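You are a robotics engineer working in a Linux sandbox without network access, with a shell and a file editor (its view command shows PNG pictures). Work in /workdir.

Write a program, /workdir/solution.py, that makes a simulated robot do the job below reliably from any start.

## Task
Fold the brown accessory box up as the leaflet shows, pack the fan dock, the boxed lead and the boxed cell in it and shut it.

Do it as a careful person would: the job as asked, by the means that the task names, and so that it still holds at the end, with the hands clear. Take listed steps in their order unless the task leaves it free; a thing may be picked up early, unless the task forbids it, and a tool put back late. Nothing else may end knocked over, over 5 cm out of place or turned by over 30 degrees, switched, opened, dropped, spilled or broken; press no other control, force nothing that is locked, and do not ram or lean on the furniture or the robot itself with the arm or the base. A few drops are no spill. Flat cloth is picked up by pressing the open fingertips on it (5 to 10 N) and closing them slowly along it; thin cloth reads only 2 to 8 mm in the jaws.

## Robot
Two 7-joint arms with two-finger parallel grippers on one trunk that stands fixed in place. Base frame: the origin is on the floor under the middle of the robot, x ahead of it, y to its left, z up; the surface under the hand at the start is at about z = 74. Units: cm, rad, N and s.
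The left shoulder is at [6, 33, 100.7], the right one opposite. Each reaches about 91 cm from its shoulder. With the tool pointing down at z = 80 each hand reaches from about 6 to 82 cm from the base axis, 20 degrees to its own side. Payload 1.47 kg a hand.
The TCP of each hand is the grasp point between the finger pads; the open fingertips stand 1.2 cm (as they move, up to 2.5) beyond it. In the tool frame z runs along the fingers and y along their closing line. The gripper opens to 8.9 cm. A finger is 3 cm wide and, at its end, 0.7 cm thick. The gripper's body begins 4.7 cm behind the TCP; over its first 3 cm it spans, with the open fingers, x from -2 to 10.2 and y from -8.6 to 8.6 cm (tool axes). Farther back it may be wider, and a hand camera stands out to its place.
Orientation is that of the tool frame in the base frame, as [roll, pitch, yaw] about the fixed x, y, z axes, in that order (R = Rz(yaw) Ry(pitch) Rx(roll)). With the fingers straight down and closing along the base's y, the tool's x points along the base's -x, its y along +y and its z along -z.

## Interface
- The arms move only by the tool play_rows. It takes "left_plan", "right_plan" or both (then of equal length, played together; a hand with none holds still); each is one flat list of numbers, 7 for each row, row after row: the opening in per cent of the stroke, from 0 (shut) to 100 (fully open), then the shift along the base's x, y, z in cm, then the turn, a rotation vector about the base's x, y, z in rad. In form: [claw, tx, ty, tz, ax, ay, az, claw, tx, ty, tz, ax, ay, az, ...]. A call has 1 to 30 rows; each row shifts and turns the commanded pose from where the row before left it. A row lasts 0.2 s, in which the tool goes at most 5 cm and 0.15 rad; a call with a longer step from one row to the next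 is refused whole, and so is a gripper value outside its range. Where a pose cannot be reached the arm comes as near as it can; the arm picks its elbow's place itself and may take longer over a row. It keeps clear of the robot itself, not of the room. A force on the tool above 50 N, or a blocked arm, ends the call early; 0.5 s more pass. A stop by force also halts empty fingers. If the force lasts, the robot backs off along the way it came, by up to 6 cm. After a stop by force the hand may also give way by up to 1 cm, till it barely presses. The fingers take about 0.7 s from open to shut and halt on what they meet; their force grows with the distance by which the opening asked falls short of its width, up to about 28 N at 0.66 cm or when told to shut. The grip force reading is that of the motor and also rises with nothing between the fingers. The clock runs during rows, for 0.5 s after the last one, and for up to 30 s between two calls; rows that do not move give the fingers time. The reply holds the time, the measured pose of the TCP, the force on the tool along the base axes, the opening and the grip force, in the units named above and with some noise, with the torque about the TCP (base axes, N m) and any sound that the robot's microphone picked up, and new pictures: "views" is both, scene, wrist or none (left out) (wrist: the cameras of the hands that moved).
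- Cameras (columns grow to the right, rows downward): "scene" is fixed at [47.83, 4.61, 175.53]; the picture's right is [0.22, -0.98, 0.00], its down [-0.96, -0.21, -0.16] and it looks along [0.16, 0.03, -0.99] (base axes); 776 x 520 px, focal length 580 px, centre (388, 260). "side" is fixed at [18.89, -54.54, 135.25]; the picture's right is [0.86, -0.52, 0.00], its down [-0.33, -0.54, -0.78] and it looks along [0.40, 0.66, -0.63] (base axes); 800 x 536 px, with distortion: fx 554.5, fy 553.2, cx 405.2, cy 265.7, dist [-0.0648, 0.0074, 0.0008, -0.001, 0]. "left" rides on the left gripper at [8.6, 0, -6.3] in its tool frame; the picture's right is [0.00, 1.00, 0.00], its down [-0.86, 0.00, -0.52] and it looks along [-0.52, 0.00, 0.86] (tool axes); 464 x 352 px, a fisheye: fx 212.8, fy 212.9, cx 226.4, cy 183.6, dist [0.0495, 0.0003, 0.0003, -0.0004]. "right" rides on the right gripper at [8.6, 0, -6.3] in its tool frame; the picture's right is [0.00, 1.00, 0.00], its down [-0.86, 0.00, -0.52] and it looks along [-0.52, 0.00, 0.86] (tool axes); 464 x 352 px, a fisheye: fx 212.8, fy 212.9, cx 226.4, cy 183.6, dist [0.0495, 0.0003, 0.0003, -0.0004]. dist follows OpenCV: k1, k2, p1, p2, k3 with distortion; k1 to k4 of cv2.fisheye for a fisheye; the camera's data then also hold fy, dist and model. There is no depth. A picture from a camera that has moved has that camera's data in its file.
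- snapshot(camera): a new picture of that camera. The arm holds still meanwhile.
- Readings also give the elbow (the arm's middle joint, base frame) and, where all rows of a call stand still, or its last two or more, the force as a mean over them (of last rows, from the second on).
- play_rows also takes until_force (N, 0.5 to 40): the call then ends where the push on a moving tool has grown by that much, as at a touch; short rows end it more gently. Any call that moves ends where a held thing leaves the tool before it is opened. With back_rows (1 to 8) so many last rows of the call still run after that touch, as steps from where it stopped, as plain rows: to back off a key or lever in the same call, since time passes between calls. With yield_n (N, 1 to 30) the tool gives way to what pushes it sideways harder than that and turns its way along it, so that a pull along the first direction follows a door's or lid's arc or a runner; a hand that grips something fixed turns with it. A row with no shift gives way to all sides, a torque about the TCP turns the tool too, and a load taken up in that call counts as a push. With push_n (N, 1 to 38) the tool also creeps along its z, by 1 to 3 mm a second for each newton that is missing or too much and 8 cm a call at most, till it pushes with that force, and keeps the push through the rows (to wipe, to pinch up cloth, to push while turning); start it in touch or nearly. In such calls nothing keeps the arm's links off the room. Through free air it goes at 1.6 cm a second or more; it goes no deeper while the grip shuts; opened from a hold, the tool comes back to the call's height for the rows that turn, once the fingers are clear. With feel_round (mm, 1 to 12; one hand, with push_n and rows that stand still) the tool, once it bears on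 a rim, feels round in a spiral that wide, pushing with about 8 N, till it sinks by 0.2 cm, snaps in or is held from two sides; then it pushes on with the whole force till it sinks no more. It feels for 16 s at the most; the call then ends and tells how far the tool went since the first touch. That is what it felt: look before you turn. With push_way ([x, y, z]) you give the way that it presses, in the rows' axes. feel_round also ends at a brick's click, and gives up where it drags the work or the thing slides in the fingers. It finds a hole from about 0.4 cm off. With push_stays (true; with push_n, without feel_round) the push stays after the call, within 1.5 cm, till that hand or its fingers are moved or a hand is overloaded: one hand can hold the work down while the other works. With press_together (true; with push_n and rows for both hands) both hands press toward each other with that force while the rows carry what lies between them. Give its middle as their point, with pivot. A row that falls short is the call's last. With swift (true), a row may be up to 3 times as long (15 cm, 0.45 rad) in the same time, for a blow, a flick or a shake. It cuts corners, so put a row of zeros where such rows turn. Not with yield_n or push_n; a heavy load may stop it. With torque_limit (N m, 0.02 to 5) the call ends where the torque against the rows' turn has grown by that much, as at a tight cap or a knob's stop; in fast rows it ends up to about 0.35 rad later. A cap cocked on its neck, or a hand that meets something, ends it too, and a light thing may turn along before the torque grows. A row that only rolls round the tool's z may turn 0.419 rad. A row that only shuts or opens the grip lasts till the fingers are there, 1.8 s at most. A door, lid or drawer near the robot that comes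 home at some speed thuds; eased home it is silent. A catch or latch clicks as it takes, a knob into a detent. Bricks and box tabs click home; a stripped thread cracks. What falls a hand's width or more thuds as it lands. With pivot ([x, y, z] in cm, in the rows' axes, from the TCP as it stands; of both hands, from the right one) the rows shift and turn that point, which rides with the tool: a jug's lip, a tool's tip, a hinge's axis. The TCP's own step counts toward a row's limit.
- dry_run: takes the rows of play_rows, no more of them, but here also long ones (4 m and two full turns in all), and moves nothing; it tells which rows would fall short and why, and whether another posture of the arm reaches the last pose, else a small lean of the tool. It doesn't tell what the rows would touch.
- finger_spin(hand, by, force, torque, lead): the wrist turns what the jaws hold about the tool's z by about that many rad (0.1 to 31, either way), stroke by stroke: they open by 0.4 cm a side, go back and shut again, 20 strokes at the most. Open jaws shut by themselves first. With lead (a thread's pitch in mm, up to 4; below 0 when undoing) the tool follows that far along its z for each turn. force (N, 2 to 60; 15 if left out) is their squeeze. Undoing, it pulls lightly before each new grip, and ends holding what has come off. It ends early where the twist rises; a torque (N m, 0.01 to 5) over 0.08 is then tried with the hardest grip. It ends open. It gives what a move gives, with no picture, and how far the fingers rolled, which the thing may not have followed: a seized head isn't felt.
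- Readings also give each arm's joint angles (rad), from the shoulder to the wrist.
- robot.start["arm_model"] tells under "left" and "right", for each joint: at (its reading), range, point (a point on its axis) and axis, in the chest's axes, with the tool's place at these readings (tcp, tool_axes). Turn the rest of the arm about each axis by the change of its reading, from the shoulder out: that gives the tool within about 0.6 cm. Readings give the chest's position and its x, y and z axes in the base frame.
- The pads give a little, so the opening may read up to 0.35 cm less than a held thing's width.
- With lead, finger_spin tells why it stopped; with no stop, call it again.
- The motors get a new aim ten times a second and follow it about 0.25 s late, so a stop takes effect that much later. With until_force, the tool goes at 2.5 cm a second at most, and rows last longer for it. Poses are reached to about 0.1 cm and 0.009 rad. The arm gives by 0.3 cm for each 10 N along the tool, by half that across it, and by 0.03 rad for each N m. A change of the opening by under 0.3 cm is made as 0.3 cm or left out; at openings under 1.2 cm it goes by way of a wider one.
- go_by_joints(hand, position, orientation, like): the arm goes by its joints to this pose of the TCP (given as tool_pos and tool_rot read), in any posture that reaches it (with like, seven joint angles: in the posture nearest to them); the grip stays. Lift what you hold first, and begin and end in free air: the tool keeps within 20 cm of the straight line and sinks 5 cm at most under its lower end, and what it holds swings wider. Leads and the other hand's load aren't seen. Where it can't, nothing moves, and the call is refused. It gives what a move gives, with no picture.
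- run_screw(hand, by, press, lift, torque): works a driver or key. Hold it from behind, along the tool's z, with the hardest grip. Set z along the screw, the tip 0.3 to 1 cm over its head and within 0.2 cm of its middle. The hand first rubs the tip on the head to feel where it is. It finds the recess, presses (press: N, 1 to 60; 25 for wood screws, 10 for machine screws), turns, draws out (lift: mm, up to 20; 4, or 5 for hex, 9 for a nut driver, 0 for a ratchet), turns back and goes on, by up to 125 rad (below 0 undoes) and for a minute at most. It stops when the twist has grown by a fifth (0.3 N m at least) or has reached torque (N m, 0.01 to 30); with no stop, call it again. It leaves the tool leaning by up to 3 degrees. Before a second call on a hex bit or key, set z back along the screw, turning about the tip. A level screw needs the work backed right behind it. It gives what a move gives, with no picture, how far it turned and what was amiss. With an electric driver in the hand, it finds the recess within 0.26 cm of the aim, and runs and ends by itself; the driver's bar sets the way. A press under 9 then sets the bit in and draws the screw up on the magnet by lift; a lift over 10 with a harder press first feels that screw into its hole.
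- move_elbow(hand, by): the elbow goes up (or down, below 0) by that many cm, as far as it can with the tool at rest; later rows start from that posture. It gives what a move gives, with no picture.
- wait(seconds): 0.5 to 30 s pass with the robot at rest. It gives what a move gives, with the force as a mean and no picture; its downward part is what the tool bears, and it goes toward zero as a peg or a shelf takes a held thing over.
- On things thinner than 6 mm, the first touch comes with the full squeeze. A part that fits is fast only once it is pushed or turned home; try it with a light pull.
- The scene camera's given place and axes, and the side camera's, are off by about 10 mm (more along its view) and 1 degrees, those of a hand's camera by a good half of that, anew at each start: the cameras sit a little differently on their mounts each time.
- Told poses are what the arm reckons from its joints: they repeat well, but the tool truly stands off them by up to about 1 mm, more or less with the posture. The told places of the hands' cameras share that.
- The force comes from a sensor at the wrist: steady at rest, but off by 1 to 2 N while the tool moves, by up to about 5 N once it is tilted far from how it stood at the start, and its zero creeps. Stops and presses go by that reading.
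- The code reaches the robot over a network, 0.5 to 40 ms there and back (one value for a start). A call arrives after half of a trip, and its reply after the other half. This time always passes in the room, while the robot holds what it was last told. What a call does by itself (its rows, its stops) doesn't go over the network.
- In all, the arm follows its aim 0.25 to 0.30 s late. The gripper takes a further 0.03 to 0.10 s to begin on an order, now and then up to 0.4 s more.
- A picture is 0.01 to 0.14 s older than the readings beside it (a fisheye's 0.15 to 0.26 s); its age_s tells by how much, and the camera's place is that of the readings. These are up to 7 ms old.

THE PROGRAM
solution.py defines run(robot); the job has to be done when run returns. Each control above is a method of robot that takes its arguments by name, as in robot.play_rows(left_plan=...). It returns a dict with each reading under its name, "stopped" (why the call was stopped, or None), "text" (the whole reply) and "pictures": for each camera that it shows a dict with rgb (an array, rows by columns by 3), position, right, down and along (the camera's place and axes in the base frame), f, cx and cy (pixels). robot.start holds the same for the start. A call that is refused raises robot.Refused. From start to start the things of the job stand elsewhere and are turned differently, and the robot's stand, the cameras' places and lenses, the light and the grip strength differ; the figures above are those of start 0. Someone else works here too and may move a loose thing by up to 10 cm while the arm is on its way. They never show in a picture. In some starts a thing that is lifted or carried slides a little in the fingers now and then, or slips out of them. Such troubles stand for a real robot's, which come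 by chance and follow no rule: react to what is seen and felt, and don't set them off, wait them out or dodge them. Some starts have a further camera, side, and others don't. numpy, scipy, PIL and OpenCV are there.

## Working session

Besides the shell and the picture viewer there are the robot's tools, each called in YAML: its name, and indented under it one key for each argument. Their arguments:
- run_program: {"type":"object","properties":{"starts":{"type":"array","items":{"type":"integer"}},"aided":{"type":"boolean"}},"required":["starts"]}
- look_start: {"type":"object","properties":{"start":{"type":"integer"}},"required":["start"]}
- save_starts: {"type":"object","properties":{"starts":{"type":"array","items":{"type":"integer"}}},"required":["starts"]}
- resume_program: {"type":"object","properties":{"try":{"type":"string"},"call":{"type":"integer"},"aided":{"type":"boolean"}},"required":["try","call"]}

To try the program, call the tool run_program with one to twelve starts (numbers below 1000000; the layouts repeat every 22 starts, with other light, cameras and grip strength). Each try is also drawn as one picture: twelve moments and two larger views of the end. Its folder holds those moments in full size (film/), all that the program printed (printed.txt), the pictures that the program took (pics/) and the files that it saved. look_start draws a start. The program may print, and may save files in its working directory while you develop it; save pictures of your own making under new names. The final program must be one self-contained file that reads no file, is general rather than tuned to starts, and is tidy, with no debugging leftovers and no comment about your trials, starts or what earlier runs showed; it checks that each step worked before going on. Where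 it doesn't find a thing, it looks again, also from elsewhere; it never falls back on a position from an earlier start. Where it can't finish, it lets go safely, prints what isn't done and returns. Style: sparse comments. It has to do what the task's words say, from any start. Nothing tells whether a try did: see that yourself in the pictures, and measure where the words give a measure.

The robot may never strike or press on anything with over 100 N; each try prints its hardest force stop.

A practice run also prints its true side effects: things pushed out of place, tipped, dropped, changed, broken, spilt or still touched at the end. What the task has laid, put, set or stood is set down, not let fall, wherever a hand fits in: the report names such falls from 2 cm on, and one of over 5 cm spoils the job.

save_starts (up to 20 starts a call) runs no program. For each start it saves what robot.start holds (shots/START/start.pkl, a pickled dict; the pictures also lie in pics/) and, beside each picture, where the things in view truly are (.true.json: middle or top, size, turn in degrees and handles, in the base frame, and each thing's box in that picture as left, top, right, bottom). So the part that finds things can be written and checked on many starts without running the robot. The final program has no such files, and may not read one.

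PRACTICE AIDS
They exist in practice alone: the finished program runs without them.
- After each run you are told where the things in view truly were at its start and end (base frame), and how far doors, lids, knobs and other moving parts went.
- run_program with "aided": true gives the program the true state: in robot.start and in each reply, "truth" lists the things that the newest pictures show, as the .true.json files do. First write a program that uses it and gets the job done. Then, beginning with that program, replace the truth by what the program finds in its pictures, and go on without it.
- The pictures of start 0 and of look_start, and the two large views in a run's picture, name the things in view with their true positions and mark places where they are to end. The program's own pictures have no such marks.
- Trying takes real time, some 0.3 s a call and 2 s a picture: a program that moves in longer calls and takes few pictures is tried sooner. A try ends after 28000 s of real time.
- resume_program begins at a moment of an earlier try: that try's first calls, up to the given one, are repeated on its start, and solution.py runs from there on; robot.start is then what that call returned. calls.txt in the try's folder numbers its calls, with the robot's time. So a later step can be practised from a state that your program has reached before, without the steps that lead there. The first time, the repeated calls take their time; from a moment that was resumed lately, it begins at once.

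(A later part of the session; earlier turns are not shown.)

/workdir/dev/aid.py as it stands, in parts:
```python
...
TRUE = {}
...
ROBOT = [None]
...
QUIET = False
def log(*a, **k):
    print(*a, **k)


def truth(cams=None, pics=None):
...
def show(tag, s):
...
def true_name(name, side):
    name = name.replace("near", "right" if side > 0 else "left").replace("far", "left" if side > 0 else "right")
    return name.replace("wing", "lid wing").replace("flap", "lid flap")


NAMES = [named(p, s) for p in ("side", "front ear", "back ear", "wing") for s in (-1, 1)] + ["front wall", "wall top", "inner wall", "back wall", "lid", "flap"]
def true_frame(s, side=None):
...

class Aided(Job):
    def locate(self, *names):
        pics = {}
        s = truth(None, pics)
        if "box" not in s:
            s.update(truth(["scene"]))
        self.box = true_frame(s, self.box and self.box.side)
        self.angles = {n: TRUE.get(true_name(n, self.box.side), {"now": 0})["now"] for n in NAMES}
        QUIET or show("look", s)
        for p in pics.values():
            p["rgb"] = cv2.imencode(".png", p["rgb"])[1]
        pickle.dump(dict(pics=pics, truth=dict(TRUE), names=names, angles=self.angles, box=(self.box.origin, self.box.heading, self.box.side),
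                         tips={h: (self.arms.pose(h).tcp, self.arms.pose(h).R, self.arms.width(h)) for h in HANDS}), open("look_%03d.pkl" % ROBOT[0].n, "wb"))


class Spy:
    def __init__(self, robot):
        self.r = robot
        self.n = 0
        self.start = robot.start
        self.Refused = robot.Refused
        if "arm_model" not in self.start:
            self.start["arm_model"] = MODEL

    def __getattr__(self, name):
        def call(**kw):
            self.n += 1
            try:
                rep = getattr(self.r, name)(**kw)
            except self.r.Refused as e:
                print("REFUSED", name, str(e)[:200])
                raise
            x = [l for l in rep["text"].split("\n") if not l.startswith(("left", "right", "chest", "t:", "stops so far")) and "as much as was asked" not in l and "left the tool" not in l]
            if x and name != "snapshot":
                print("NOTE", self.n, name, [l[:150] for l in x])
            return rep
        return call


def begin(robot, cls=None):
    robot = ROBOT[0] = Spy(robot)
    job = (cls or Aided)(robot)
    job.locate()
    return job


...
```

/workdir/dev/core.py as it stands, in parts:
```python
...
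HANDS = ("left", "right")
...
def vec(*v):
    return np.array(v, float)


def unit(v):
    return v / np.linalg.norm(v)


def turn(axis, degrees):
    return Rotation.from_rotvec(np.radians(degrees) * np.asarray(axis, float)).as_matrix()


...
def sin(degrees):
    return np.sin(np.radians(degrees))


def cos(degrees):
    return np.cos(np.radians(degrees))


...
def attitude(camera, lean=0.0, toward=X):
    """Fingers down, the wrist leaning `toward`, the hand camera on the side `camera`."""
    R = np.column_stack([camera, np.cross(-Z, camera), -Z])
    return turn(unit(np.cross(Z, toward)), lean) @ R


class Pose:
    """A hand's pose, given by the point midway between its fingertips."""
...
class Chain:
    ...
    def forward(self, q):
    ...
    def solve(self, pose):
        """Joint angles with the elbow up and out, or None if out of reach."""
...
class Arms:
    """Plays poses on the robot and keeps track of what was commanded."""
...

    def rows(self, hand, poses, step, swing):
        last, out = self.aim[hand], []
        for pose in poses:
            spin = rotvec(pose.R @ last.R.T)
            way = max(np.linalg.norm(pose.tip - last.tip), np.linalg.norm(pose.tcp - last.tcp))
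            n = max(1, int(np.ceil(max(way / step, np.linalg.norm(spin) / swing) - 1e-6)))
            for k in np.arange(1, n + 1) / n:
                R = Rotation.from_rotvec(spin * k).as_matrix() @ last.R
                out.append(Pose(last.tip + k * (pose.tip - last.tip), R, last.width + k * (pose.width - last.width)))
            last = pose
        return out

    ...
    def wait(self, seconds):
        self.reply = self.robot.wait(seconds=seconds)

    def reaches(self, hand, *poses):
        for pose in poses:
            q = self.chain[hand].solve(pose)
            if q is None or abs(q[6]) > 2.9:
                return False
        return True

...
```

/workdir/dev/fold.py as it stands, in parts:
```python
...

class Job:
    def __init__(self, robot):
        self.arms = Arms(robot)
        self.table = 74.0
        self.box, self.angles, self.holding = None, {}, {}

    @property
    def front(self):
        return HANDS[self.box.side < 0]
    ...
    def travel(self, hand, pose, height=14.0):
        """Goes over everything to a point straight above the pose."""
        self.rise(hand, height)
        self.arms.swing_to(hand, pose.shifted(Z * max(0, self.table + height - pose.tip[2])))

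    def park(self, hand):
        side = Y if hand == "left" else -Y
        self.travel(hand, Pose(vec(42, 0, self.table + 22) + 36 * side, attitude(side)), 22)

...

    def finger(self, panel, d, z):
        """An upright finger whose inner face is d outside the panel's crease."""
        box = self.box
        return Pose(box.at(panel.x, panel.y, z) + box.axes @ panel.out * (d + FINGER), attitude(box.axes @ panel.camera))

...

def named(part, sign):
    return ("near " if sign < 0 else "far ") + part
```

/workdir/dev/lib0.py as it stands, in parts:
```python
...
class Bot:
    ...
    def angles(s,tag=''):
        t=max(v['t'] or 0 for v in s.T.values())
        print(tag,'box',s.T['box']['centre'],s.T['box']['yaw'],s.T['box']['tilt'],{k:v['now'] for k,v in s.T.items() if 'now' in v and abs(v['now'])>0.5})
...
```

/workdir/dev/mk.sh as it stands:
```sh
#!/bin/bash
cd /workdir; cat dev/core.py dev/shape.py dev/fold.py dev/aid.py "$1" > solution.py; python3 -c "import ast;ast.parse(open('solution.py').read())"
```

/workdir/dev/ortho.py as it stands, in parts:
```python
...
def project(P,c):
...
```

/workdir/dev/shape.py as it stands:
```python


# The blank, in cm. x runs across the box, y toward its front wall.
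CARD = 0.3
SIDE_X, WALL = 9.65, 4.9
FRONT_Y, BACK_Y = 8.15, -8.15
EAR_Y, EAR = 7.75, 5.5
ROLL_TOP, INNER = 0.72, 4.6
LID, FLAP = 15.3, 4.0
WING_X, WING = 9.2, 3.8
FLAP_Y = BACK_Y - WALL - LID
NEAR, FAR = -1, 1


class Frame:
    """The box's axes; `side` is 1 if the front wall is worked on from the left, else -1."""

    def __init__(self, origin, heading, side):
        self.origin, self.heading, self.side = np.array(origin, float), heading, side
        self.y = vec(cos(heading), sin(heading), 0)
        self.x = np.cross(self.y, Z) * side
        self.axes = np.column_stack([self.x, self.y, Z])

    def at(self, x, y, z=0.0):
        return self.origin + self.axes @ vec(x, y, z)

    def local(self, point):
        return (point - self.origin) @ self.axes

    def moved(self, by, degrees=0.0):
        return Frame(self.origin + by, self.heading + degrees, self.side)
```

resume_program:
  try: "060_start4"
  call: 353
  aided: true

```text
start 4: the program ran to its end; ended at 718 s after 43 calls; force stops 0; side effects: none; picture: runs/061_start4/film.png
truly, at the start (base frame, cm): brown accessory box middle [59.5, 2.6, 74.1], turned -165.0 degrees; fan dock middle [51.1, 37.3, 75.0], turned 60.0 degrees; brown accessory box inside top [59.5, 2.5, 74.3], turned -165.0 degrees; boxed lead middle [68.2, 32.4, 74.9], turned -85.0 degrees; boxed cell middle [60.2, -41.0, 75.0], turned 83.0 degrees; brown accessory box right lid wing middle [54.4, -20.6, 74.1], turned to 0.0 degrees (shut 90.0, open 0.0); brown accessory box right back ear middle [50.6, -10.8, 74.1], turned to 0.0 degrees (shut 90.0, open 0.0); brown accessory box lid middle [65.0, -17.3, 74.1], turned to 0.0 degrees (shut 90.0, open 0.0); brown accessory box back wall middle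 [62.3, -7.6, 74.1], turned to -0.0 degrees (shut 90.0, open 0.0); brown accessory box inner wall middle [55.2, 18.2, 74.1], turned to -0.0 degrees (shut 90.0, open 0.0); brown accessory box right side middle [47.8, -0.6, 74.1], turned to 0.0 degrees (shut 90.0, open 0.0); brown accessory box lid flap middle [67.6, -26.6, 74.1], turned to 0.0 degrees (shut 90.0, open 0.0); brown accessory box wall top middle [55.9, 15.6, 74.1], turned to -0.0 degrees (shut 90.0, open 0.0); brown accessory box right front ear middle [45.0, 9.8, 74.1], turned to -0.0 degrees (shut 90.0, open 0.0); brown accessory box front wall middle [56.7, 12.9, 74.1], turned to -0.0 degrees (shut 90.0, open 0.0); brown accessory box left lid wing middle [75.8, -14.7, 74.1], turned to 0.0 degrees (shut 90.0, open 0.0)
truly, at the end (base frame, cm): fan dock middle [51.1, 37.3, 75.0], turned 60.0 degrees; boxed lead middle [68.2, 32.4, 74.9], turned -85.0 degrees; boxed cell middle [60.2, -41.0, 75.0], turned 83.0 degrees; brown accessory box wall top middle [53.1, 14.6, 79.1], turned to 81.5 degrees (shut 90.0, open 0.0); brown accessory box front wall middle [53.1, 15.0, 76.6], turned to 89.5 degrees (shut 90.0, open 0.0); brown accessory box lid flap middle [53.1, 13.8, 77.7], turned to 88.9 degrees (shut 90.0, open 0.0); brown accessory box inner wall middle [53.1, 14.3, 76.7], turned to 97.6 degrees (shut 90.0, open 0.0); brown accessory box right lid wing middle [44.4, 6.2, 77.5], turned to 98.2 degrees (shut 90.0, open 0.0); brown accessory box right side middle [43.7, 6.5, 76.6], turned to 89.4 degrees (shut 90.0, open 0.0); brown accessory box lid middle [53.3, 6.1, 79.4], turned to 90.3 degrees (shut 90.0, open 0.0); brown accessory box left lid wing middle [62.3, 6.7, 77.5], turned to 96.0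 degrees (shut 90.0, open 0.0); brown accessory box left side middle [63.0, 7.0, 76.6], turned to 89.4 degrees (shut 90.0, open 0.0); brown accessory box back wall middle [53.6, -1.5, 76.6], turned to 87.3 degrees (shut 90.0, open 0.0)
truly, parts that move: brown accessory box right lid wing turns from 90 (shut) to 0 (open) degrees: 0 at the start, 0 to 165.3 on the way, 98.2 at the end; brown accessory box right back ear turns from 90 (shut) to 0 (open) degrees: 0 at the start, 0 to 91.3 on the way, 89.4 at the end; brown accessory box lid turns from 90 (shut) to 0 (open) degrees: 0 at the start, -0.7 to 91.3 on the way, 90.3 at the end; brown accessory box back wall turns from 90 (shut) to 0 (open) degrees: -0 at the start, -0.2 to 90.6 on the way, 87.3 at the end; brown accessory box inner wall turns from 90 (shut) to 0 (open) degrees: -0 at the start, -4 to 108.5 on the way, 97.6 at the end; brown accessory box right side turns from 90 (shut) to 0 (open) degrees: 0 at the start, 0 to 91.6 on the way, 89.4 at the end; brown accessory box lid flap turns from 90 (shut) to 0 (open) degrees: 0 at the start, 0 to 140.4 on the way, 88.9 at the end; brown accessory box wall top turns from 90 (shut) to 0 (open) degrees: -0 at the start, -0 to 125.6 on the way, 81.5 at the end
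 [look #2] 53.4 6.5 -178 t0 nS=89 fS=89 nFE=90 fFE=90 FW=90 WT=81 IW=98 FL=83 nW=98 fW=96
 [rest #4]  nBE=91 fBE=92
 [up #11] 53.4 6.5 -178 t1 BW=91 LID=14
 [half #14] 53.4 6.5 -178 t0 LID=55
 [ajar #18] 53.3 6.8 -178 t0 LID=68
 [guided #22]  LID=74 FL=113
 [shut #30]  nBE=89 fBE=90 BW=87 LID=90 FL=89
 [later #37]  
 [later #40] None 
 [later #43]
```

```bash
cd /workdir; cat dev/ortho.py; python3 - <<'E'
import pickle,json
s=pickle.load(open('shots/4/start.pkl','rb'))
print(s.keys())
for k,p in s['pictures'].items(): print(k,{a:(b if a!='rgb' else b.shape) for a,b in p.items()})
print(json.load(open('shots/4/pics/000_scene.true.json'))[:3] if 1 else '')
E
ls runs/*/look_*.pkl | awk -F/ '{print $2}' | uniq -c
```

```text
import pickle,cv2,numpy as np
def project(P,c):
    d=P-c['position']; x,y,z=d@c['right'],d@c['down'],d@c['along']
    fy=c.get('fy',c['f']); m=c.get('model')
    if m=='fisheye':
        r=np.hypot(x,y)+1e-9; t=np.arctan2(r,z); k=c['dist']; t2=t*t
        s=t*(1+t2*(k[0]+t2*(k[1]+t2*(k[2]+t2*k[3]))))/r; u,v=x*s,y*s
    else:
        u,v=x/z,y/z
        if m:
            k=c['dist']; r2=u*u+v*v; s=1+r2*(k[0]+r2*(k[1]+r2*k[4]))
            u,v=u*s+2*k[2]*u*v+k[3]*(r2+2*u*u),v*s+k[2]*(r2+2*v*v)+2*k[3]*u*v
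    return np.stack([c['f']*u+c['cx'],fy*v+c['cy']],-1)
if __name__=='__main__':
    ims=[]; S=3
    xs=115-np.arange(95*S)/S; ys=62-np.arange(125*S)/S
    X,Y=np.meshgrid(xs,ys,indexing='ij'); P=np.stack([X,Y,X*0+74],-1)
    for i in range(22):
        s=pickle.load(open(f'shots/{i}/start.pkl','rb')); c=s['pictures']['scene']
        uv=project(P,c).astype(np.float32)
        im=cv2.remap(c['rgb'][:,:,::-1].copy(),uv[...,0],uv[...,1],cv2.INTER_LINEAR)
        for x in (40,60,80): im[int((115-x)*S),::4]=(0,255,255)
        for y in (-40,-20,0,20,40): im[::4,int((62-y)*S)]=(0,255,255)
        cv2.putText(im,str(i),(5,25),0,0.9,(0,0,255),2); ims.append(im)
    ims+=[ims[0]*0]*3
    cv2.imwrite('tmp/a.png',np.vstack([np.hstack(ims[r*5:r*5+5]) for r in range(5)]))
dict_keys(['stopped', 'text', 't', 'left_tool_pos', 'left_tool_rot', 'left_contact_force', 'left_torque', 'left_grip_width', 'left_finger_force', 'left_joint angles', 'left_elbow', 'right_tool_pos', 'right_tool_rot', 'right_contact_force', 'right_torque', 'right_grip_width', 'right_finger_force', 'right_joint angles', 'right_elbow', 'chest position', 'chest axes', 'pictures', 'arm_model'])
scene {'position': array([ 19.06, -11.83, 175.28]), 'right': array([ 0.4553, -0.8903,  0.    ]), 'down': array([-0.8407, -0.43  , -0.3291]), 'along': array([ 0.293 ,  0.1499, -0.9443]), 'f': 624.8, 'cx': 388.0, 'cy': 260.0, 'age_s': 0.099, 'rgb': (520, 776, 3)}
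right {'position': array([ 44.41, -16.69, 103.94]), 'right': array([7.e-04, 1.e+00, 4.e-04]), 'down': array([ 8.555e-01, -8.000e-04,  5.178e-01]), 'along': array([ 0.5178, -0.    , -0.8555]), 'f': 212.8, 'cx': 226.4, 'cy': 183.6, 'fy': 212.9, 'dist': array([ 0.0495,  0.0003,  0.0003, -0.0004]), 'model': 'fisheye', 'age_s': 0.176, 'rgb': (352, 464, 3)}
left {'position': array([ 36.48,  28.84, 104.18]), 'right': array([0.0035, 1.    , 0.0047]), 'down': array([ 0.8556, -0.0053,  0.5176]), 'along': array([ 0.5177,  0.0022, -0.8556]), 'f': 212.8, 'cx': 226.4, 'cy': 183.6, 'fy': 212.9, 'dist': array([ 0.0495,  0.0003,  0.0003, -0.0004]), 'model': 'fisheye', 'age_s': 0.247, 'rgb': (352, 464, 3)}
side {'position': array([ 79.96, -74.69, 140.05]), 'right': array([0.8981, 0.4398, 0.    ]), 'down': array([ 0.2777, -0.5671, -0.7754]), 'along': array([-0.341 ,  0.6964, -0.6314]), 'f': 507.3, 'cx': 405.2, 'cy': 265.7, 'fy': 506.0, 'dist': array([-0.0648,  0.0074,  0.0008, -0.001 ,  0.    ]), 'model': 'radial', 'age_s': 0.114, 'rgb': (536, 800, 3)}
      8 052_start4
     20 053_start4
      1 054_start4
      3 055_start4
     16 056_start4
      2 057_start4
      2 058_start4
      1 059_start4
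     10 060_start4
      1 061_start4Traceback (most recent call last):
  File "<stdin>", line 5, in <module>
KeyError: slice(None, 3, None)
```

```bash
cd /workdir && cat > tmp/o.py <<'E'
import sys; sys.path.insert(0,'dev')
from ortho import *
import glob
fs=sorted(glob.glob('runs/053_start4/look_*.pkl'))
for f in fs[:4]:
    d=pickle.load(open(f,'rb')); print(f,d['names'],d['box'],{k:np.round(v['position'],1).tolist() for k,v in d['pics'].items()})
d=pickle.load(open(fs[0],'rb'))
o,h,side=d['box']; y=np.array([np.cos(np.radians(h)),np.sin(np.radians(h)),0]); x=np.cross(y,[0,0,1])
S=24; Ys=20-np.arange(54*S)/S; Xs=16-np.arange(32*S)/S
XX,YY=np.meshgrid(Xs,Ys,indexing='ij'); P=o+XX[...,None]*x+YY[...,None]*y+[0,0,0.3]
c=d['pics']['right']; rgb=cv2.imdecode(c['rgb'],1)
uv=project(P,c).astype(np.float32)
im=cv2.remap(rgb[:,:,::-1].copy(),uv[...,0],uv[...,1],cv2.INTER_CUBIC); im=cv2.convertScaleAbs(im,alpha=1.8)
cv2.imwrite('tmp/a.png',im)
E
python3 tmp/o.py; python3 -c "
import json;d=json.load(open('/workdir/shots/4/pics/000_scene.true.json'));print(d.keys());
for t in d['things'][:40] if 'things' in d else []: print(t)" | cut -c1-420 | head -24
```

```text
runs/053_start4/look_002.pkl () (array([59.5,  2.6, 74. ]), 105.0, 1) {'left': [36.5, 28.8, 104.2], 'right': [44.4, -16.7, 103.9]}
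runs/053_start4/look_008.pkl () (array([59.5,  2.6, 74. ]), 105.0, 1) {'left': [42.2, 44.6, 104.7], 'right': [42.0, -44.6, 104.9]}
runs/053_start4/look_014.pkl () (array([59.5,  2.6, 74. ]), np.float64(105.33328479305356), 1) {'left': [42.0, 44.6, 104.7], 'right': [66.0, -9.1, 80.1]}
runs/053_start4/look_017.pkl ('near side',) (array([59.5,  2.7, 74. ]), np.float64(105.33328479305356), 1) {'left': [41.0, 8.5, 96.7], 'right': [66.0, -9.0, 80.1]}
dict_keys(['time_s', 'things'])
{'name': 'brown accessory box', 'centre': [59.5, 2.6, 74.1], 'size': [19.3, 16.3, 0.3], 'yaw': -165.0, 'tilt': 0, 'foot_top_z': [74.0, 74.3], 'box': [358, 174, 468, 290]}
{'name': 'fan dock', 'centre': [51.1, 37.3, 75.0], 'size': [5.4, 5.4, 2.0], 'yaw': 60.0, 'tilt': 0, 'foot_top_z': [74.0, 76.0], 'box': [205, 169, 235, 203]}
{'name': 'brown accessory box inside', 'top': [59.5, 2.5, 74.3], 'size': [16.6, 12.6], 'yaw': -165.0}
{'name': 'boxed lead', 'centre': [68.2, 32.4, 74.9], 'size': [9.0, 4.4, 1.9], 'yaw': -85.0, 'tilt': 0, 'foot_top_z': [74.0, 75.9], 'box': [267, 104, 321, 143]}
{'name': 'boxed cell', 'centre': [60.2, -41.0, 75.0], 'size': [7.4, 2.6, 2.1], 'yaw': 83.0, 'tilt': 0, 'foot_top_z': [74.0, 76.1], 'box': [624, 315, 675, 354]}
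{'name': 'brown accessory box right lid wing', 'centre': [54.4, -20.6, 74.1], 'handles': [[53.3, -22.1, 74.1]], 'moves': 'turns', 'axis': [-0.27, 0.96, 0.0], 'pivot': [56.1, -19.8, 74.1], 'now': 0.0, 'shut_open': [90.0, 0.0], 'box': [482, 293, 563, 330]}
{'name': 'brown accessory box right back ear', 'centre': [50.6, -10.8, 74.1], 'handles': [[51.6, -12.7, 74.1]], 'moves': 'turns', 'axis': [-0.96, -0.27, 0.0], 'pivot': [49.8, -8.1, 74.1], 'now': 0.0, 'shut_open': [90.0, 0.0], 'box': [443, 290, 480, 319]}
{'name': 'brown accessory box lid', 'centre': [65.0, -17.3, 74.1], 'moves': 'turns', 'axis': [-0.96, -0.27, 0.0], 'pivot': [63.0, -9.9, 74.1], 'now': 0.0, 'shut_open': [90.0, 0.0], 'box': [478, 198, 569, 311]}
{'name': 'brown accessory box back wall', 'centre': [62.3, -7.6, 74.1], 'moves': 'turns', 'axis': [-0.96, -0.27, 0.0], 'pivot': [61.6, -5.2, 74.1], 'now': -0.0, 'shut_open': [90.0, 0.0], 'box': [450, 191, 495, 295]}
{'name': 'brown accessory box inner wall', 'centre': [55.2, 18.2, 74.1], 'handles': [[54.8, 19.8, 74.1]], 'moves': 'turns', 'axis': [0.96, 0.27, 0.0], 'pivot': [55.8, 15.9, 74.1], 'now': -0.0, 'shut_open': [90.0, 0.0], 'box': [302, 166, 351, 263]}
{'name': 'brown accessory box right side', 'centre': [47.8, -0.6, 74.1], 'moves': 'turns', 'axis': [-0.27, 0.96, 0.0], 'pivot': [50.2, 0.1, 74.1], 'now': 0.0, 'shut_open': [90.0, 0.0], 'box': [353, 271, 448, 316]}
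{'name': 'brown accessory box lid flap', 'centre': [67.6, -26.6, 74.1], 'handles': [[67.9, -27.9, 74.1]], 'moves': 'turns', 'axis': [-0.96, -0.27, 0.0], 'pivot': [67.0, -24.7, 74.1], 'now': 0.0, 'shut_open': [90.0, 0.0], 'box': [567, 284, 592, 308]}
{'name': 'brown accessory box wall top', 'centre': [55.9, 15.6, 74.1], 'moves': 'turns', 'axis': [0.96, 0.27, 0.0], 'pivot': [56.0, 15.2, 74.1], 'now': -0.0, 'shut_open': [90.0, 0.0], 'box': [327, 170, 354, 264]}
{'name': 'brown accessory box right front ear', 'centre': [45.0, 9.8, 74.1], 'handles': [[44.8, 12.1, 74.1]], 'moves': 'turns', 'axis': [0.96, 0.27, 0.0], 'pivot': [45.7, 6.9, 74.1], 'now': -0.0, 'shut_open': [90.0, 0.0], 'box': [321, 266, 359, 296]}
{'name': 'brown accessory box front wall', 'centre': [56.7, 12.9, 74.1], 'moves': 'turns', 'axis': [0.96, 0.27, 0.0], 'pivot': [57.3, 10.5, 74.1], 'now': -0.0, 'shut_open': [90.0, 0.0], 'box': [330, 168, 381, 271]}
{'name': 'brown accessory box left lid wing', 'centre': [75.8, -14.7, 74.1], 'handles': [[77.4, -15.4, 74.1]], 'moves': 'turns', 'axis': [0.27, -0.96, 0.0], 'pivot': [73.9, -14.9, 74.1], 'now': 0.0, 'shut_open': [90.0, 0.0], 'box': [498, 183, 537, 203]}
```

View /workdir/tmp/a.png

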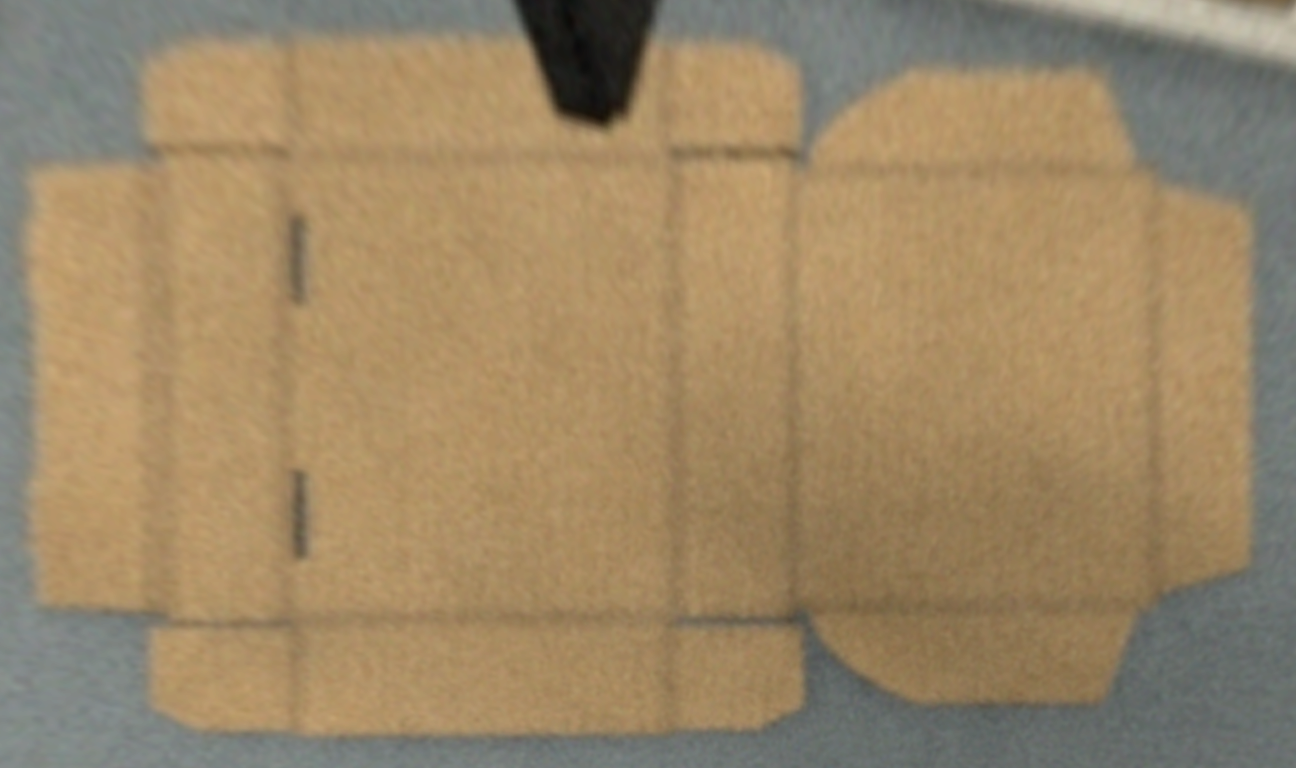

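```bash
cd /workdir && python3 - <<'E'
s=open('dev/shape.py').read()
s+='''

def named(part, sign):
    return ("near " if sign < 0 else "far ") + part


def cut_blank():
    """Each panel's parent, a point of its crease, the way out from there and its outline; parents come first."""
    def across(*half):
        return [*half, *[(-x, y) for x, y in half[::-1]]]

    top, inner, lid = FRONT_Y + WALL, FRONT_Y + WALL + ROLL_TOP, BACK_Y - WALL
    end = inner + INNER
    panels = {
        "base": (None, (0, 0), Y, across((SIDE_X, BACK_Y), (SIDE_X, FRONT_Y))),
        "front wall": ("base", (0, FRONT_Y), Y, across((9.5, FRONT_Y), (9.5, top))),
        "wall top": ("front wall", (0, top), Y, across((9.2, top), (9.2, inner))),
        "inner wall": ("wall top", (0, inner), Y, across((9.1, inner), (9.1, end), (7, end), (6.8, end + 0.3), (3.7, end + 0.3), (3.5, end))),
        "back wall": ("base", (0, BACK_Y), -Y, across((9.5, BACK_Y), (9.5, lid))),
        "lid": ("back wall", (0, lid), -Y, across((WING_X, lid), (WING_X, FLAP_Y))),
        "flap": ("lid", (0, FLAP_Y), -Y, across((8.4, FLAP_Y), (7.5, FLAP_Y - FLAP))),
    }
    wing = [(WING_X, -13.6), (10.7, -14.6), (12.1, -16.3), (WING_X + WING, -18.4), (WING_X + WING, -26.3), (WING_X, -27.7)]
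    side = [(SIDE_X, -EAR_Y), (SIDE_X + WALL, -EAR_Y), (SIDE_X + WALL, EAR_Y), (SIDE_X, EAR_Y)]
    ear = [(9.85, EAR_Y), (14.35, EAR_Y), (14.35, EAR_Y + EAR - 1.7), (13.4, EAR_Y + EAR), (9.85, EAR_Y + EAR)]
    for s in (NEAR, FAR):
        panels[named("side", s)] = ("base", (s * SIDE_X, 0), s * X, np.multiply(side, (s, 1)))
        panels[named("wing", s)] = ("lid", (s * WING_X, 0), s * X, np.multiply(wing, (s, 1)))
        for part, e in (("front ear", 1), ("back ear", -1)):
            panels[named(part, s)] = (named("side", s), (0, e * EAR_Y), e * Y, np.multiply(ear, (s, e)))
    return panels


def along_outline(corners, step=0.8):
    corners = np.column_stack([corners, np.zeros(len(corners))])
    pieces = [np.linspace(a, b, int(np.linalg.norm(b - a) / step) + 1, endpoint=False) for a, b in zip(corners, np.roll(corners, -1, 0))]
    return np.vstack(pieces)


BLANK = cut_blank()
RIMS = {name: np.array([along_outline(panel[3]) + Z * z for z in (0, CARD)]) for name, panel in BLANK.items()}


def folded(box, angles):
    """The rims of each panel's two faces in the base frame."""
    places, rims = {None: (box.axes, box.origin)}, []
    for name, (parent, crease, out, _) in BLANK.items():
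        R, t = places[parent]
        bend, crease = turn(np.cross(out, Z), angles.get(name, 0.0)), vec(*crease, CARD / 2)
        places[name] = R @ bend, t + R @ (crease - bend @ crease)
        rims.append(RIMS[name] @ places[name][0].T + places[name][1])
    return rims
'''
s=s.replace("EAR_Y, EAR = 7.75, 5.5","EAR_Y, EAR = 7.75, 5.8")
open('dev/shape.py','w').write(s)
f=open('dev/fold.py').read()
f=f[:f.index("\n\ndef named(part, sign)")]
open('dev/fold.py','w').write(f)
E
cat > dev/see.py <<'E'


class View:
    """A picture, with what in it is card and what is hidden by the robot."""

    def __init__(self, camera, picture, links, mount):
        self.camera, self.lens, self.mount = camera, picture, mount
        self.axes = np.column_stack([picture[k] for k in ("right", "down", "along")])
        self.rgb = cv2.GaussianBlur(picture["rgb"].astype(np.float32), (0, 0), 0.8) + 1
        self.known = np.ones(self.rgb.shape[:2], np.uint8)
        if camera in HANDS:
            self.known[300:] = 0
        for hand, (centres, radii) in links.items():
            distances = np.linalg.norm(centres - picture["position"], axis=1)
            for (u, v), radius, distance in zip(self.project(centres), radii, distances):
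                if hand != camera and distance > radius + 1 and abs(u) + abs(v) < 3000:
                    cv2.circle(self.known, (int(u), int(v)), int(picture["f"] * np.arcsin(radius / distance) * 1.15), 0, -1)
        level = np.median(self.rgb[self.known > 0])
        self.known &= self.rgb.max(2) > 0.3 * level
        tints = np.log(self.rgb[::3, ::3, ::2] / self.rgb[::3, ::3, 1:2])[self.known[::3, ::3] > 0]
        grey = np.zeros(2)
        for reach in (0.3, 0.2, 0.1):
            near = np.linalg.norm(tints - grey, axis=1) < reach
            grey = np.median(tints[near], 0) if near.any() else grey
        self.rgb /= np.exp(vec(grey[0], 0, grey[1])).astype(np.float32)
        r, g, b = np.moveaxis(self.rgb, 2, 0)
        self.warmth = r - b
        hue = (r - g) / np.maximum(r - b, 1)
        self.card = np.clip((np.log(r / b) - 0.25) / 0.25, 0, 1) * (abs(hue - 0.45) < 0.22)

    def project(self, points, mount=None):
        lens, mount = self.lens, self.mount if mount is None else mount
        p = ((points - lens["position"]) @ self.axes - mount[:3]) @ Rotation.from_rotvec(mount[3:]).as_matrix()
        side, k = np.linalg.norm(p[..., :2], axis=-1, keepdims=True) + 1e-9, lens.get("dist", np.zeros(5))
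        if lens.get("model") == "fisheye":
            a = np.arctan2(side, p[..., 2:])
            uv = p[..., :2] / side * a * np.polyval([*k[3::-1], 1], np.minimum(a, 1.6) ** 2)
        else:
            uv = p[..., :2] / np.maximum(p[..., 2:], 1e-3)
            r2, swap = np.minimum((uv ** 2).sum(-1, keepdims=True), 2), vec(k[3], k[2])
            uv = uv * (np.polyval([k[4], k[1], k[0], 1], r2) + 2 * (np.clip(uv, -2, 2) @ swap)[..., None]) + r2 * swap
        return uv * (lens["f"], lens.get("fy", lens["f"])) + (lens["cx"], lens["cy"])

    def sample(self, image, uv):
        grid = uv.reshape(-1, uv.shape[-2], 2).astype(np.float32)
        return cv2.remap(image.astype(np.float32), grid, None, cv2.INTER_LINEAR).reshape(uv.shape[:-1] + image.shape[2:])

    def silhouette(self, rims):
        mask = np.zeros_like(self.known)
        for rim in rims:
            under, over = np.rint(np.clip(self.project(rim), -2000, 2000) * 8).astype(np.int32)
            for outline in (under, over, (under + over) // 2):
                cv2.fillPoly(mask, [outline], 1, shift=3)
        return mask

    def agreement(self, rims):
        return float(((2 * self.card - 1) * self.known * self.silhouette(rims)).sum()) / self.lens["f"] ** 2

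    def edges(self, rims, reach):
        """Pairs points of the model's outline with the card's edge: their indices, normals and places in the picture."""
        mask = self.silhouette(rims)
        flat = [self.project(rim) for rim in rims]
        uv = np.concatenate([(p + np.roll(p, -1, 1)) / 2 for p in flat], 1).reshape(-1, 2)
        step = np.concatenate([np.roll(p, -1, 1) - p for p in flat], 1).reshape(-1, 2)
        normal = step[:, ::-1] * (1, -1) / (np.linalg.norm(step, axis=1, keepdims=True) + 1e-9)
        cover = self.sample(mask, uv[:, None] + normal[:, None] * vec(-3, -1.3, 1.3, 3)[:, None])
        normal *= np.where(cover[:, 3] > cover[:, 0], -1, 1)[:, None]
        index = np.flatnonzero((abs(cover[:, 0] - cover[:, 3]) > 0.9) & (cover[:, 1:3].min(1) < 0.35))
        if not len(index):
            return index, normal[index], uv[index]
        offsets = np.arange(-reach - 3, reach + 3.1, 0.5)
        line = uv[index, None] + normal[index, None] * offsets[:, None]
        warmth, card, known = (self.sample(image, line) for image in (self.warmth, self.card, self.known))
        drop = (warmth[:, 4:-8] - warmth[:, 8:-4]) * (card[:, :-12] > 0.6) * (card[:, 12:] < 0.4) * (known[:, :-12] * known[:, 12:] > 0.9)
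        best = (drop / (1 + (offsets[6:-6] / reach) ** 2)).argmax(1)
        weight = np.maximum(drop - 0.6 * drop[np.arange(len(best)), best][:, None], 0) * (abs(np.arange(drop.shape[1]) - best[:, None]) < 4)
        good = (drop.max(1) > 2) & (weight.sum(1) > 0)
        found = (weight @ offsets[6:-6])[good] / weight.sum(1)[good]
        index = index[good]
        return index, normal[index], uv[index] + normal[index] * found[:, None]


def rim_points(rims):
    return np.concatenate([(p + np.roll(p, -1, 1)) / 2 for p in rims], 1).reshape(-1, 3)


def fit_box(views, box, angles, spread, reaches=(8, 5, 3, 2, 2), calibrate=False):
    """Fits the box's place, the angles named in `spread` and, to calibrate, the cameras' mounts to the card's edges."""
    names = list(spread)
    mounts = {v.camera: v.mount for v in views}
    cameras = list(mounts) if calibrate else []
    sigma = [3, 3, 0.3 if calibrate else 1e-4, 8, *spread.values()]
    for camera in cameras:
        sigma += [0.6] * 3 + [0.011] * 3 if camera in HANDS else [1.2] * 3 + [0.02] * 3
    sigma, start = np.array(sigma), {c: m.copy() for c, m in mounts.items()}

    def state(p):
        p = p * sigma
        moves = dict(zip(cameras, p[4 + len(names):].reshape(-1, 6)))
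        return (box.moved(p[:3], p[3]), {**angles, **{n: angles.get(n, 0) + a for n, a in zip(names, p[4:])}},
                {c: start[c] + moves.get(c, 0) for c in start})

    def misses(p):
        place, bends, sits = state(p)
        points = rim_points(folded(place, bends))
        return np.concatenate([((v.project(points[i], sits[v.camera]) - uv) * n).sum(1) for v, (i, n, uv) in zip(views, pairs)])

    p = np.zeros(len(sigma))
    for reach in reaches:
        rims = folded(*state(p)[:2])
        pairs = [v.edges(rims, reach) for v in views]
        miss = misses(p)
        J = np.column_stack([(misses(p + 1e-3 * e) - miss) / 1e-3 for e in np.eye(len(p))])
        step = np.zeros(len(p))
        for _ in range(6):
            weight = 0.3 / (1 + ((miss + J @ step) / (0.3 * reach)) ** 2)
            step = -np.linalg.solve(J.T @ (J * weight[:, None]) + np.eye(len(p)), J.T @ (weight * miss) + p)
        p += step
        for camera, mount in state(p)[2].items():
            mounts[camera][:] = mount
    return (*state(p)[:2], misses(p))


def plan_view(views, points, image=lambda view: 2 * view.card - 1):
    """The views' mean of an image at these points, and how many of them see each point."""
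    total = count = 0
    for view in views:
        uv = view.project(points)
        seen = view.sample(view.known, uv) > 0.9
        values = view.sample(image(view), uv)
        total, count = total + values * (seen[..., None] if values.ndim > seen.ndim else seen), count + seen
    return total / np.maximum(count[..., None] if np.ndim(total) > count.ndim else count, 1), count


def grid(xs, ys, z):
    return np.stack(np.meshgrid(xs, ys, [z], indexing="ij"), -1)[:, :, 0].astype(float)


def find_blank(views, table):
    """Searches the whole table for the flat blank; returns its frame and how well it matches."""
    cell, half = 0.5, 72
    xs, ys = np.arange(-20, 135, cell), np.arange(-90, 90, cell)
    card = plan_view(views, grid(xs, ys, table + CARD))[0].astype(np.float32)
    best = (-np.inf, None)
    for heading in range(-180, 180, 4):
        shape = np.zeros((2 * half + 1,) * 2, np.uint8)
        for rim in folded(Frame(np.zeros(3), heading, 1), {}):
            cv2.fillPoly(shape, [np.rint(rim[0, :, 1::-1] / cell + half).astype(np.int32)], 1)
        template = 2.0 * shape - cv2.dilate(shape, np.ones((7, 7), np.uint8))
        _, score, _, (j, i) = cv2.minMaxLoc(cv2.matchTemplate(card, template.astype(np.float32), cv2.TM_CCORR))
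        if score / abs(template).sum() > best[0]:
            best = score / abs(template).sum(), Frame((xs[i + half], ys[j + half], table), heading, 1 if heading >= 0 else -1)
    return best[::-1]
E
python3 - <<'E'
s=open('/workdir/dev/core.py').read()
s=s.replace('''    def rows(self, hand, poses, step, swing):''','''    def links(self, hand):
        """Centres and radii of balls that cover the arm."""
        _, _, joints, _ = self.chain[hand].forward(self.joints(hand))
        pose = self.pose(hand)
        x, _, z = pose.R.T
        line = [*joints[[0, 2, 3, 4, 6]], pose.tcp - 9 * z]
        centres = np.vstack([np.linspace(a, b, 6) for a, b in zip(line, line[1:])] + [pose.tcp - 7 * z + 8 * x, pose.tcp - 4 * z, pose.tcp])
        return centres, np.r_[np.repeat([8, 8, 7, 6.5, 5.5], 6), 3.5, 4.5, 2.5]

    def rows(self, hand, poses, step, swing):''')
open('/workdir/dev/core.py','w').write(s)
E
cat > dev/off.py <<'E'
import pickle,json,sys,glob,time,os
for f in ('core','shape','see','items'):
    if os.path.exists('/workdir/dev/%s.py'%f): exec(compile(open('/workdir/dev/%s.py'%f).read(),f,'exec'))
np.set_printoptions(precision=2,suppress=True,linewidth=200)
class Fake:
    def __init__(s,start): s.start=start
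def shot(i):
    s=pickle.load(open(f'/workdir/shots/{i}/start.pkl','rb')); arms=Arms(Fake(s)); links={h:arms.links(h) for h in HANDS}
    T={}
    for f in glob.glob(f'/workdir/shots/{i}/pics/*.true.json'):
        for t in json.load(open(f))['things']: T[t['name']]=t
    return [View(c,p,links,np.zeros(6)) for c,p in s['pictures'].items()],T
def draw(v,rims=None,reach=3,gain=1.0,scale=1):
    im=np.clip(v.rgb*gain*110/np.median(v.rgb),0,255).astype(np.uint8)[:,:,::-1].copy()
    im[v.known==0]=im[v.known==0]//2+np.array([50,0,0],np.uint8)
    im=cv2.resize(im,None,fx=scale,fy=scale)
    if rims is not None:
        for r in rims: cv2.polylines(im,[np.rint((np.clip(v.project(r[1]),-2000,2000)+.5)*scale*8-4).astype(np.int32)],True,(0,255,0),1,cv2.LINE_AA,3)
        for u,w in v.edges(rims,reach)[2]: cv2.circle(im,(int((u+.5)*scale),int((w+.5)*scale)),1,(0,0,255),-1)
    return im
def mont(ims,cols,out='/workdir/tmp/a.png'):
    h=max(i.shape[0] for i in ims); w=max(i.shape[1] for i in ims)
    ims=[cv2.copyMakeBorder(i,0,h-i.shape[0],0,w-i.shape[1],0) for i in ims]
    ims+=[ims[0]*0]*(-len(ims)%cols)
    cv2.imwrite(out,np.vstack([np.hstack(ims[r:r+cols]) for r in range(0,len(ims),cols)]))
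E
cat > tmp/t1.py <<'E'
exec(open('dev/off.py').read())
for i in range(22):
    t=time.time(); V,T=shot(i); b=T['brown accessory box']
    box,sc=find_blank(V,74); t1=time.time()-t
    e0=box.origin[:2]-b['centre'][:2]
    box2,_,miss=fit_box(V,box,{},{},(14,10,8,5,3,2,2),True)
    print(i,len(V),'%.2f'%sc,e0,(box.heading-b['yaw']-90)%360-180,'|',box2.origin-[*b['centre'][:2],74],'%.1f'%((box2.heading-b['yaw']-90)%360-180),len(miss),'%.2f'%np.median(abs(miss)),'%.1f %.1f'%(t1,time.time()-t))
    if i==0: mont([draw(v,folded(box2,{})) for v in V],2)
E
python3 tmp/t1.py
```

```text
0 4 0.80 [1.2 0.6] -2.0 | [0.78 0.29 0.02] -0.8 1142 0.32 0.3 0.6
1 4 0.80 [0.5 0.1] 0.0 | [-0.24  0.32  0.06] 0.4 1207 0.32 0.3 0.5
2 4 0.75 [-0.3  0. ] 1.0 | [-0.22 -0.04  0.14] 0.3 1176 0.31 0.3 0.5
3 4 0.78 [0.  0.2] -2.0 | [-0.2   0.04  0.16] -0.3 1315 0.30 0.3 0.5
4 4 0.79 [0.  0.4] -1.0 | [-0.26  0.09 -0.13] 0.4 1145 0.31 0.3 0.5
5 4 0.76 [0.2 0.5] -2.0 | [-0.63  0.64  0.09] -0.5 1306 0.33 0.3 0.5
6 4 0.70 [-0.4  0.1] -1.0 | [-1.17  0.46  0.26] -0.2 1135 0.32 0.3 0.5
7 4 0.60 [-0.7  0.3] 0.0 | [ 0.33 -0.23 -0.02] -0.1 1204 0.31 0.3 0.5
8 4 0.75 [-0.6 -0.1] 0.0 | [-0.28 -0.04  0.11] -0.5 1124 0.31 0.3 0.5
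9 4 0.75 [0.4 0.1] 2.0 | [0.22 0.13 0.06] 0.1 1180 0.34 0.3 0.5
10 4 0.73 [-0.2  0.3] 1.0 | [-0.21  0.71  0.09] -0.2 1287 0.35 0.3 0.5
11 4 0.77 [-0.3 -0.6] 1.0 | [-0.22  0.05  0.07] -0.2 1270 0.26 0.3 0.5
12 4 0.67 [-0.2 -0.1] 1.0 | [-0.07  0.44 -0.02] -0.6 1135 0.38 0.3 0.5
13 4 0.73 [ 0.1 -0.3] 1.0 | [ 0.22 -0.44 -0.05] -0.7 1110 0.32 0.3 0.5
14 4 0.74 [-0.5  0.5] -1.0 | [-0.11  0.08 -0.06] -0.4 1094 0.31 0.3 0.5
15 4 0.86 [ 0.1 -0.4] 1.0 | [-0.14  0.22  0.13] -0.6 1226 0.32 0.3 0.5
16 4 0.81 [ 0.3 -0.3] 0.0 | [0.22 0.35 0.18] 0.2 1252 0.36 0.3 0.5
17 4 0.78 [0.2 0. ] 2.0 | [-0.63  0.36  0.06] 0.5 1093 0.30 0.3 0.5
18 4 0.85 [-0.6 -0.2] -2.0 | [ 0.16 -0.5   0.32] -0.4 1177 0.35 0.3 0.5
19 4 0.65 [-0.4  0.3] -1.0 | [-0.25  0.22  0.1 ] 0.0 1185 0.34 0.3 0.5
20 4 0.62 [-0.9 -1.4] -1.0 | [-0.07 -0.67  0.22] -0.5 1160 0.34 0.3 0.5
21 4 0.80 [0.8 0.2] -1.0 | [ 0.    0.32 -0.04] -0.3 1208 0.33 0.3 0.5
```

View /workdir/tmp/a.png

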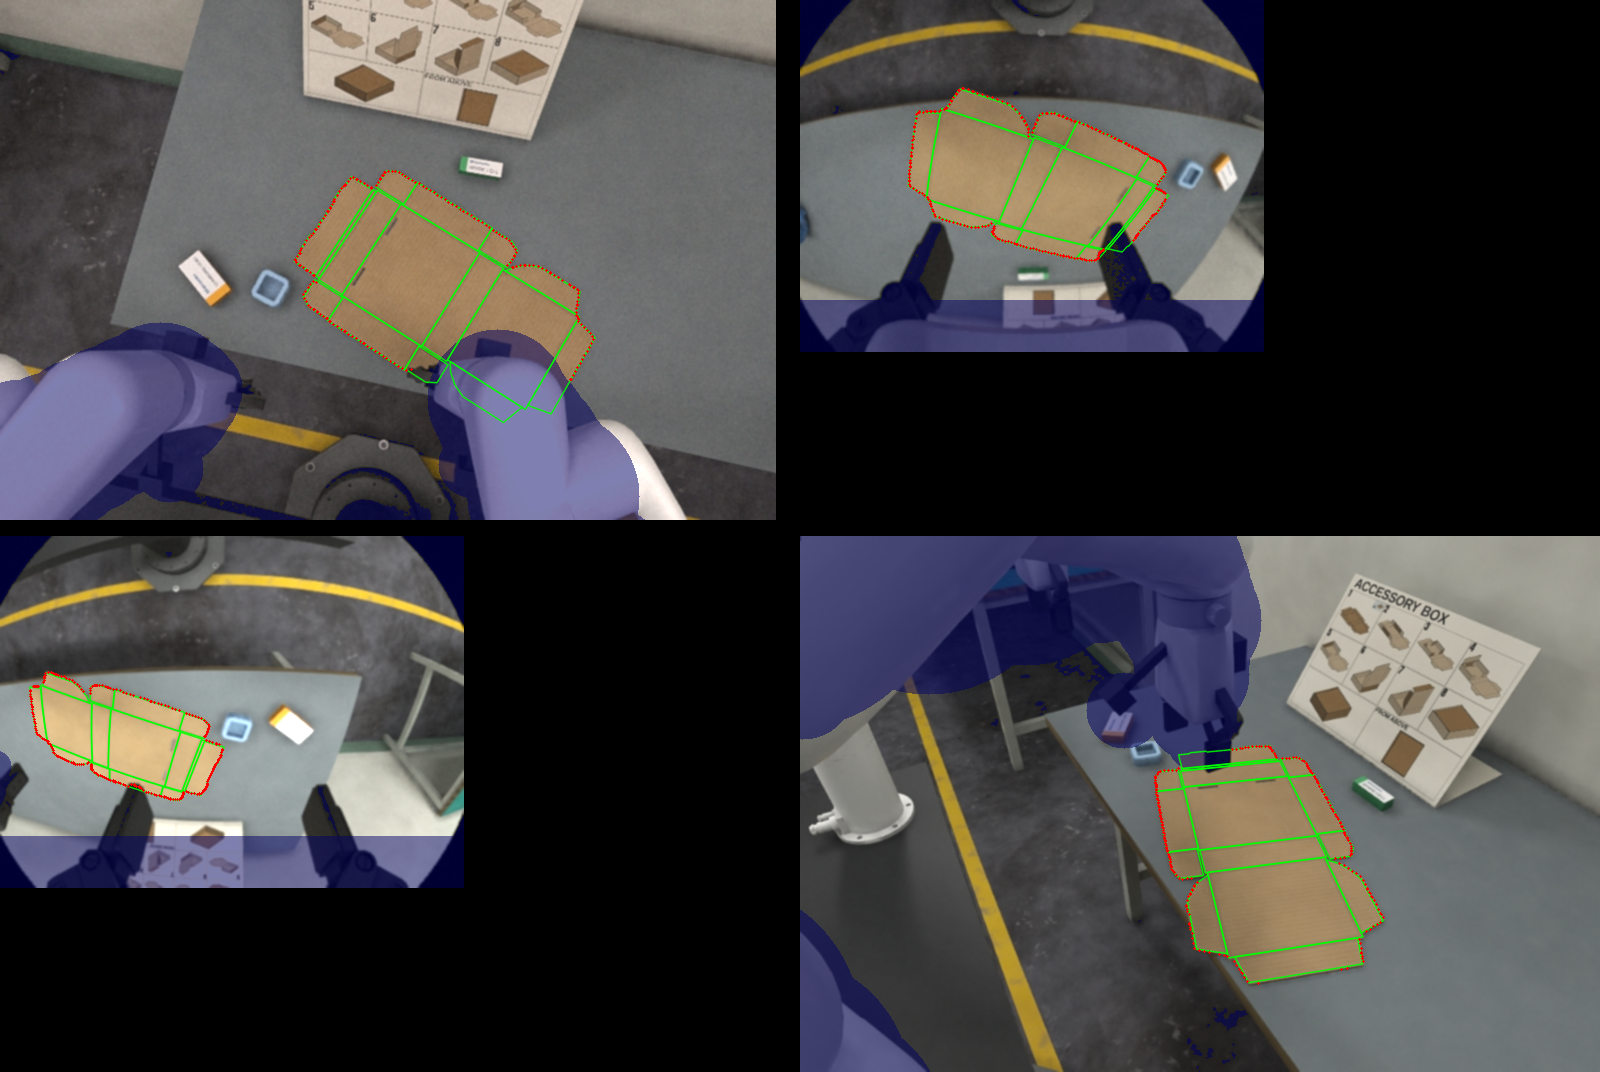

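```bash
cd /workdir; cat > dev/mk.sh <<'E'
#!/bin/bash
cd /workdir; cat dev/core.py dev/shape.py dev/see.py dev/items.py dev/base.py dev/fold.py dev/pack.py dev/aid.py "$1" > solution.py; python3 -c "import ast;ast.parse(open('solution.py').read())"
E
touch dev/items.py dev/pack.py
python3 - <<'E'
s=open('dev/fold.py').read()
a=s.index("class Job:"); b=s.index("    def finger(")
base=s[a:b]
s=s[:a]+"class Folder(Bench):\n"+s[b:]
open('dev/fold.py','w').write(s)
base=base.replace("class Job:",'class Bench:\n    """Knows where things are, gets the hands to them and pins the box."""\n')
base=base.replace("        self.table = 74.0\n","        self.table = 74.0\n        self.mounts = {camera: np.zeros(6) for camera in robot.start[\"pictures\"]}\n")
base+='''    def view(self, camera, picture=None):
        picture = picture or self.arms.robot.snapshot(camera=camera)["pictures"][camera]
        return View(camera, picture, {h: self.arms.links(h) for h in HANDS}, self.mounts[camera])

    def views(self, *cameras):
        self.arms.wait(0.5)
        return [self.view(camera) for camera in cameras]

    def survey(self):
        """Looks at the flat blank from several sides, which also tells how each camera sits on its mount."""
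        for hand in sorted(HANDS, key=lambda h: -abs(self.arms.aim[h].tip[1])):
            self.park(hand)
        views = self.views(*self.mounts)
        box, match = find_blank(views, self.table)
        middle = box.at(0, -7)
        for hand, side in zip(HANDS, (Y, -Y)):
            for tip, R in ((middle - 5 * X + 5 * side + 20 * Z, attitude(X, 25, -X)), (middle - 4 * X + 16 * Z, attitude(unit(side / 3 - X)))):
                if self.arms.reaches(hand, Pose(tip, R)):
                    self.travel(hand, Pose(tip, R))
                    views += self.views(hand)
            self.park(hand)
        self.box, _, miss = fit_box(views, box, {}, {}, (14, 10, 8, 5, 3, 2, 2), calibrate=True)
        return views

'''
open('dev/base.py','w').write("\n\n"+base.rstrip()+"\n")
a=open('dev/aid.py').read()
i=a.index("class Aided(Job):"); k=a.index("class Spy:")
a=a[:i]+'''class Job(Folder):
    pass


class Rec(Job):
    """Saves every picture that the program takes, with the truth."""

    def view(self, camera, picture=None):
        r = ROBOT[0].snapshot(camera=camera)
        p = r["pictures"][camera]
        self.seen = {t["name"].replace("brown accessory box", "").strip() or "box": t for t in r.get("truth") or []}
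        TRUE.update(self.seen)
        pickle.dump(dict(camera=camera, pic={**p, "rgb": cv2.imencode(".png", p["rgb"])[1]}, links={h: self.arms.links(h) for h in HANDS}, truth=dict(TRUE), seen=list(self.seen),
                         why=getattr(self, "why", None), mounts={c: m.copy() for c, m in self.mounts.items()}, angles=dict(self.angles),
                         box=self.box and (self.box.origin, self.box.heading, self.box.side)), open("view_%04d.pkl" % ROBOT[0].n, "wb"))
        return super().view(camera, p)


class Aided(Rec):
    def locate(self, *names):
        self.why = (ROBOT[0].n, "locate", names)
        self.arms.wait(0.5)
        s = {}
        for c in HANDS:
            self.view(c)
            s.update(self.seen)
        if "box" not in s:
            s.update(truth(["scene"]))
        self.box = true_frame(s, self.box and self.box.side)
        self.angles = {n: TRUE.get(true_name(n, self.box.side), {"now": 0})["now"] for n in NAMES}
        QUIET or show("look", s)


'''+a[k:]
a=a.replace("    job.locate()\n    return job","    return job")
open('dev/aid.py','w').write(a)
E
cat > dev/m3.py <<'E'
def run(robot):
    j=begin(robot)
    V=j.survey(); t=true_frame(TRUE)
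    print(len(V), j.box.origin-t.origin, j.box.heading-t.heading, j.mounts)
E
dev/mk.sh dev/m3.py
```

```text
(no output)
```

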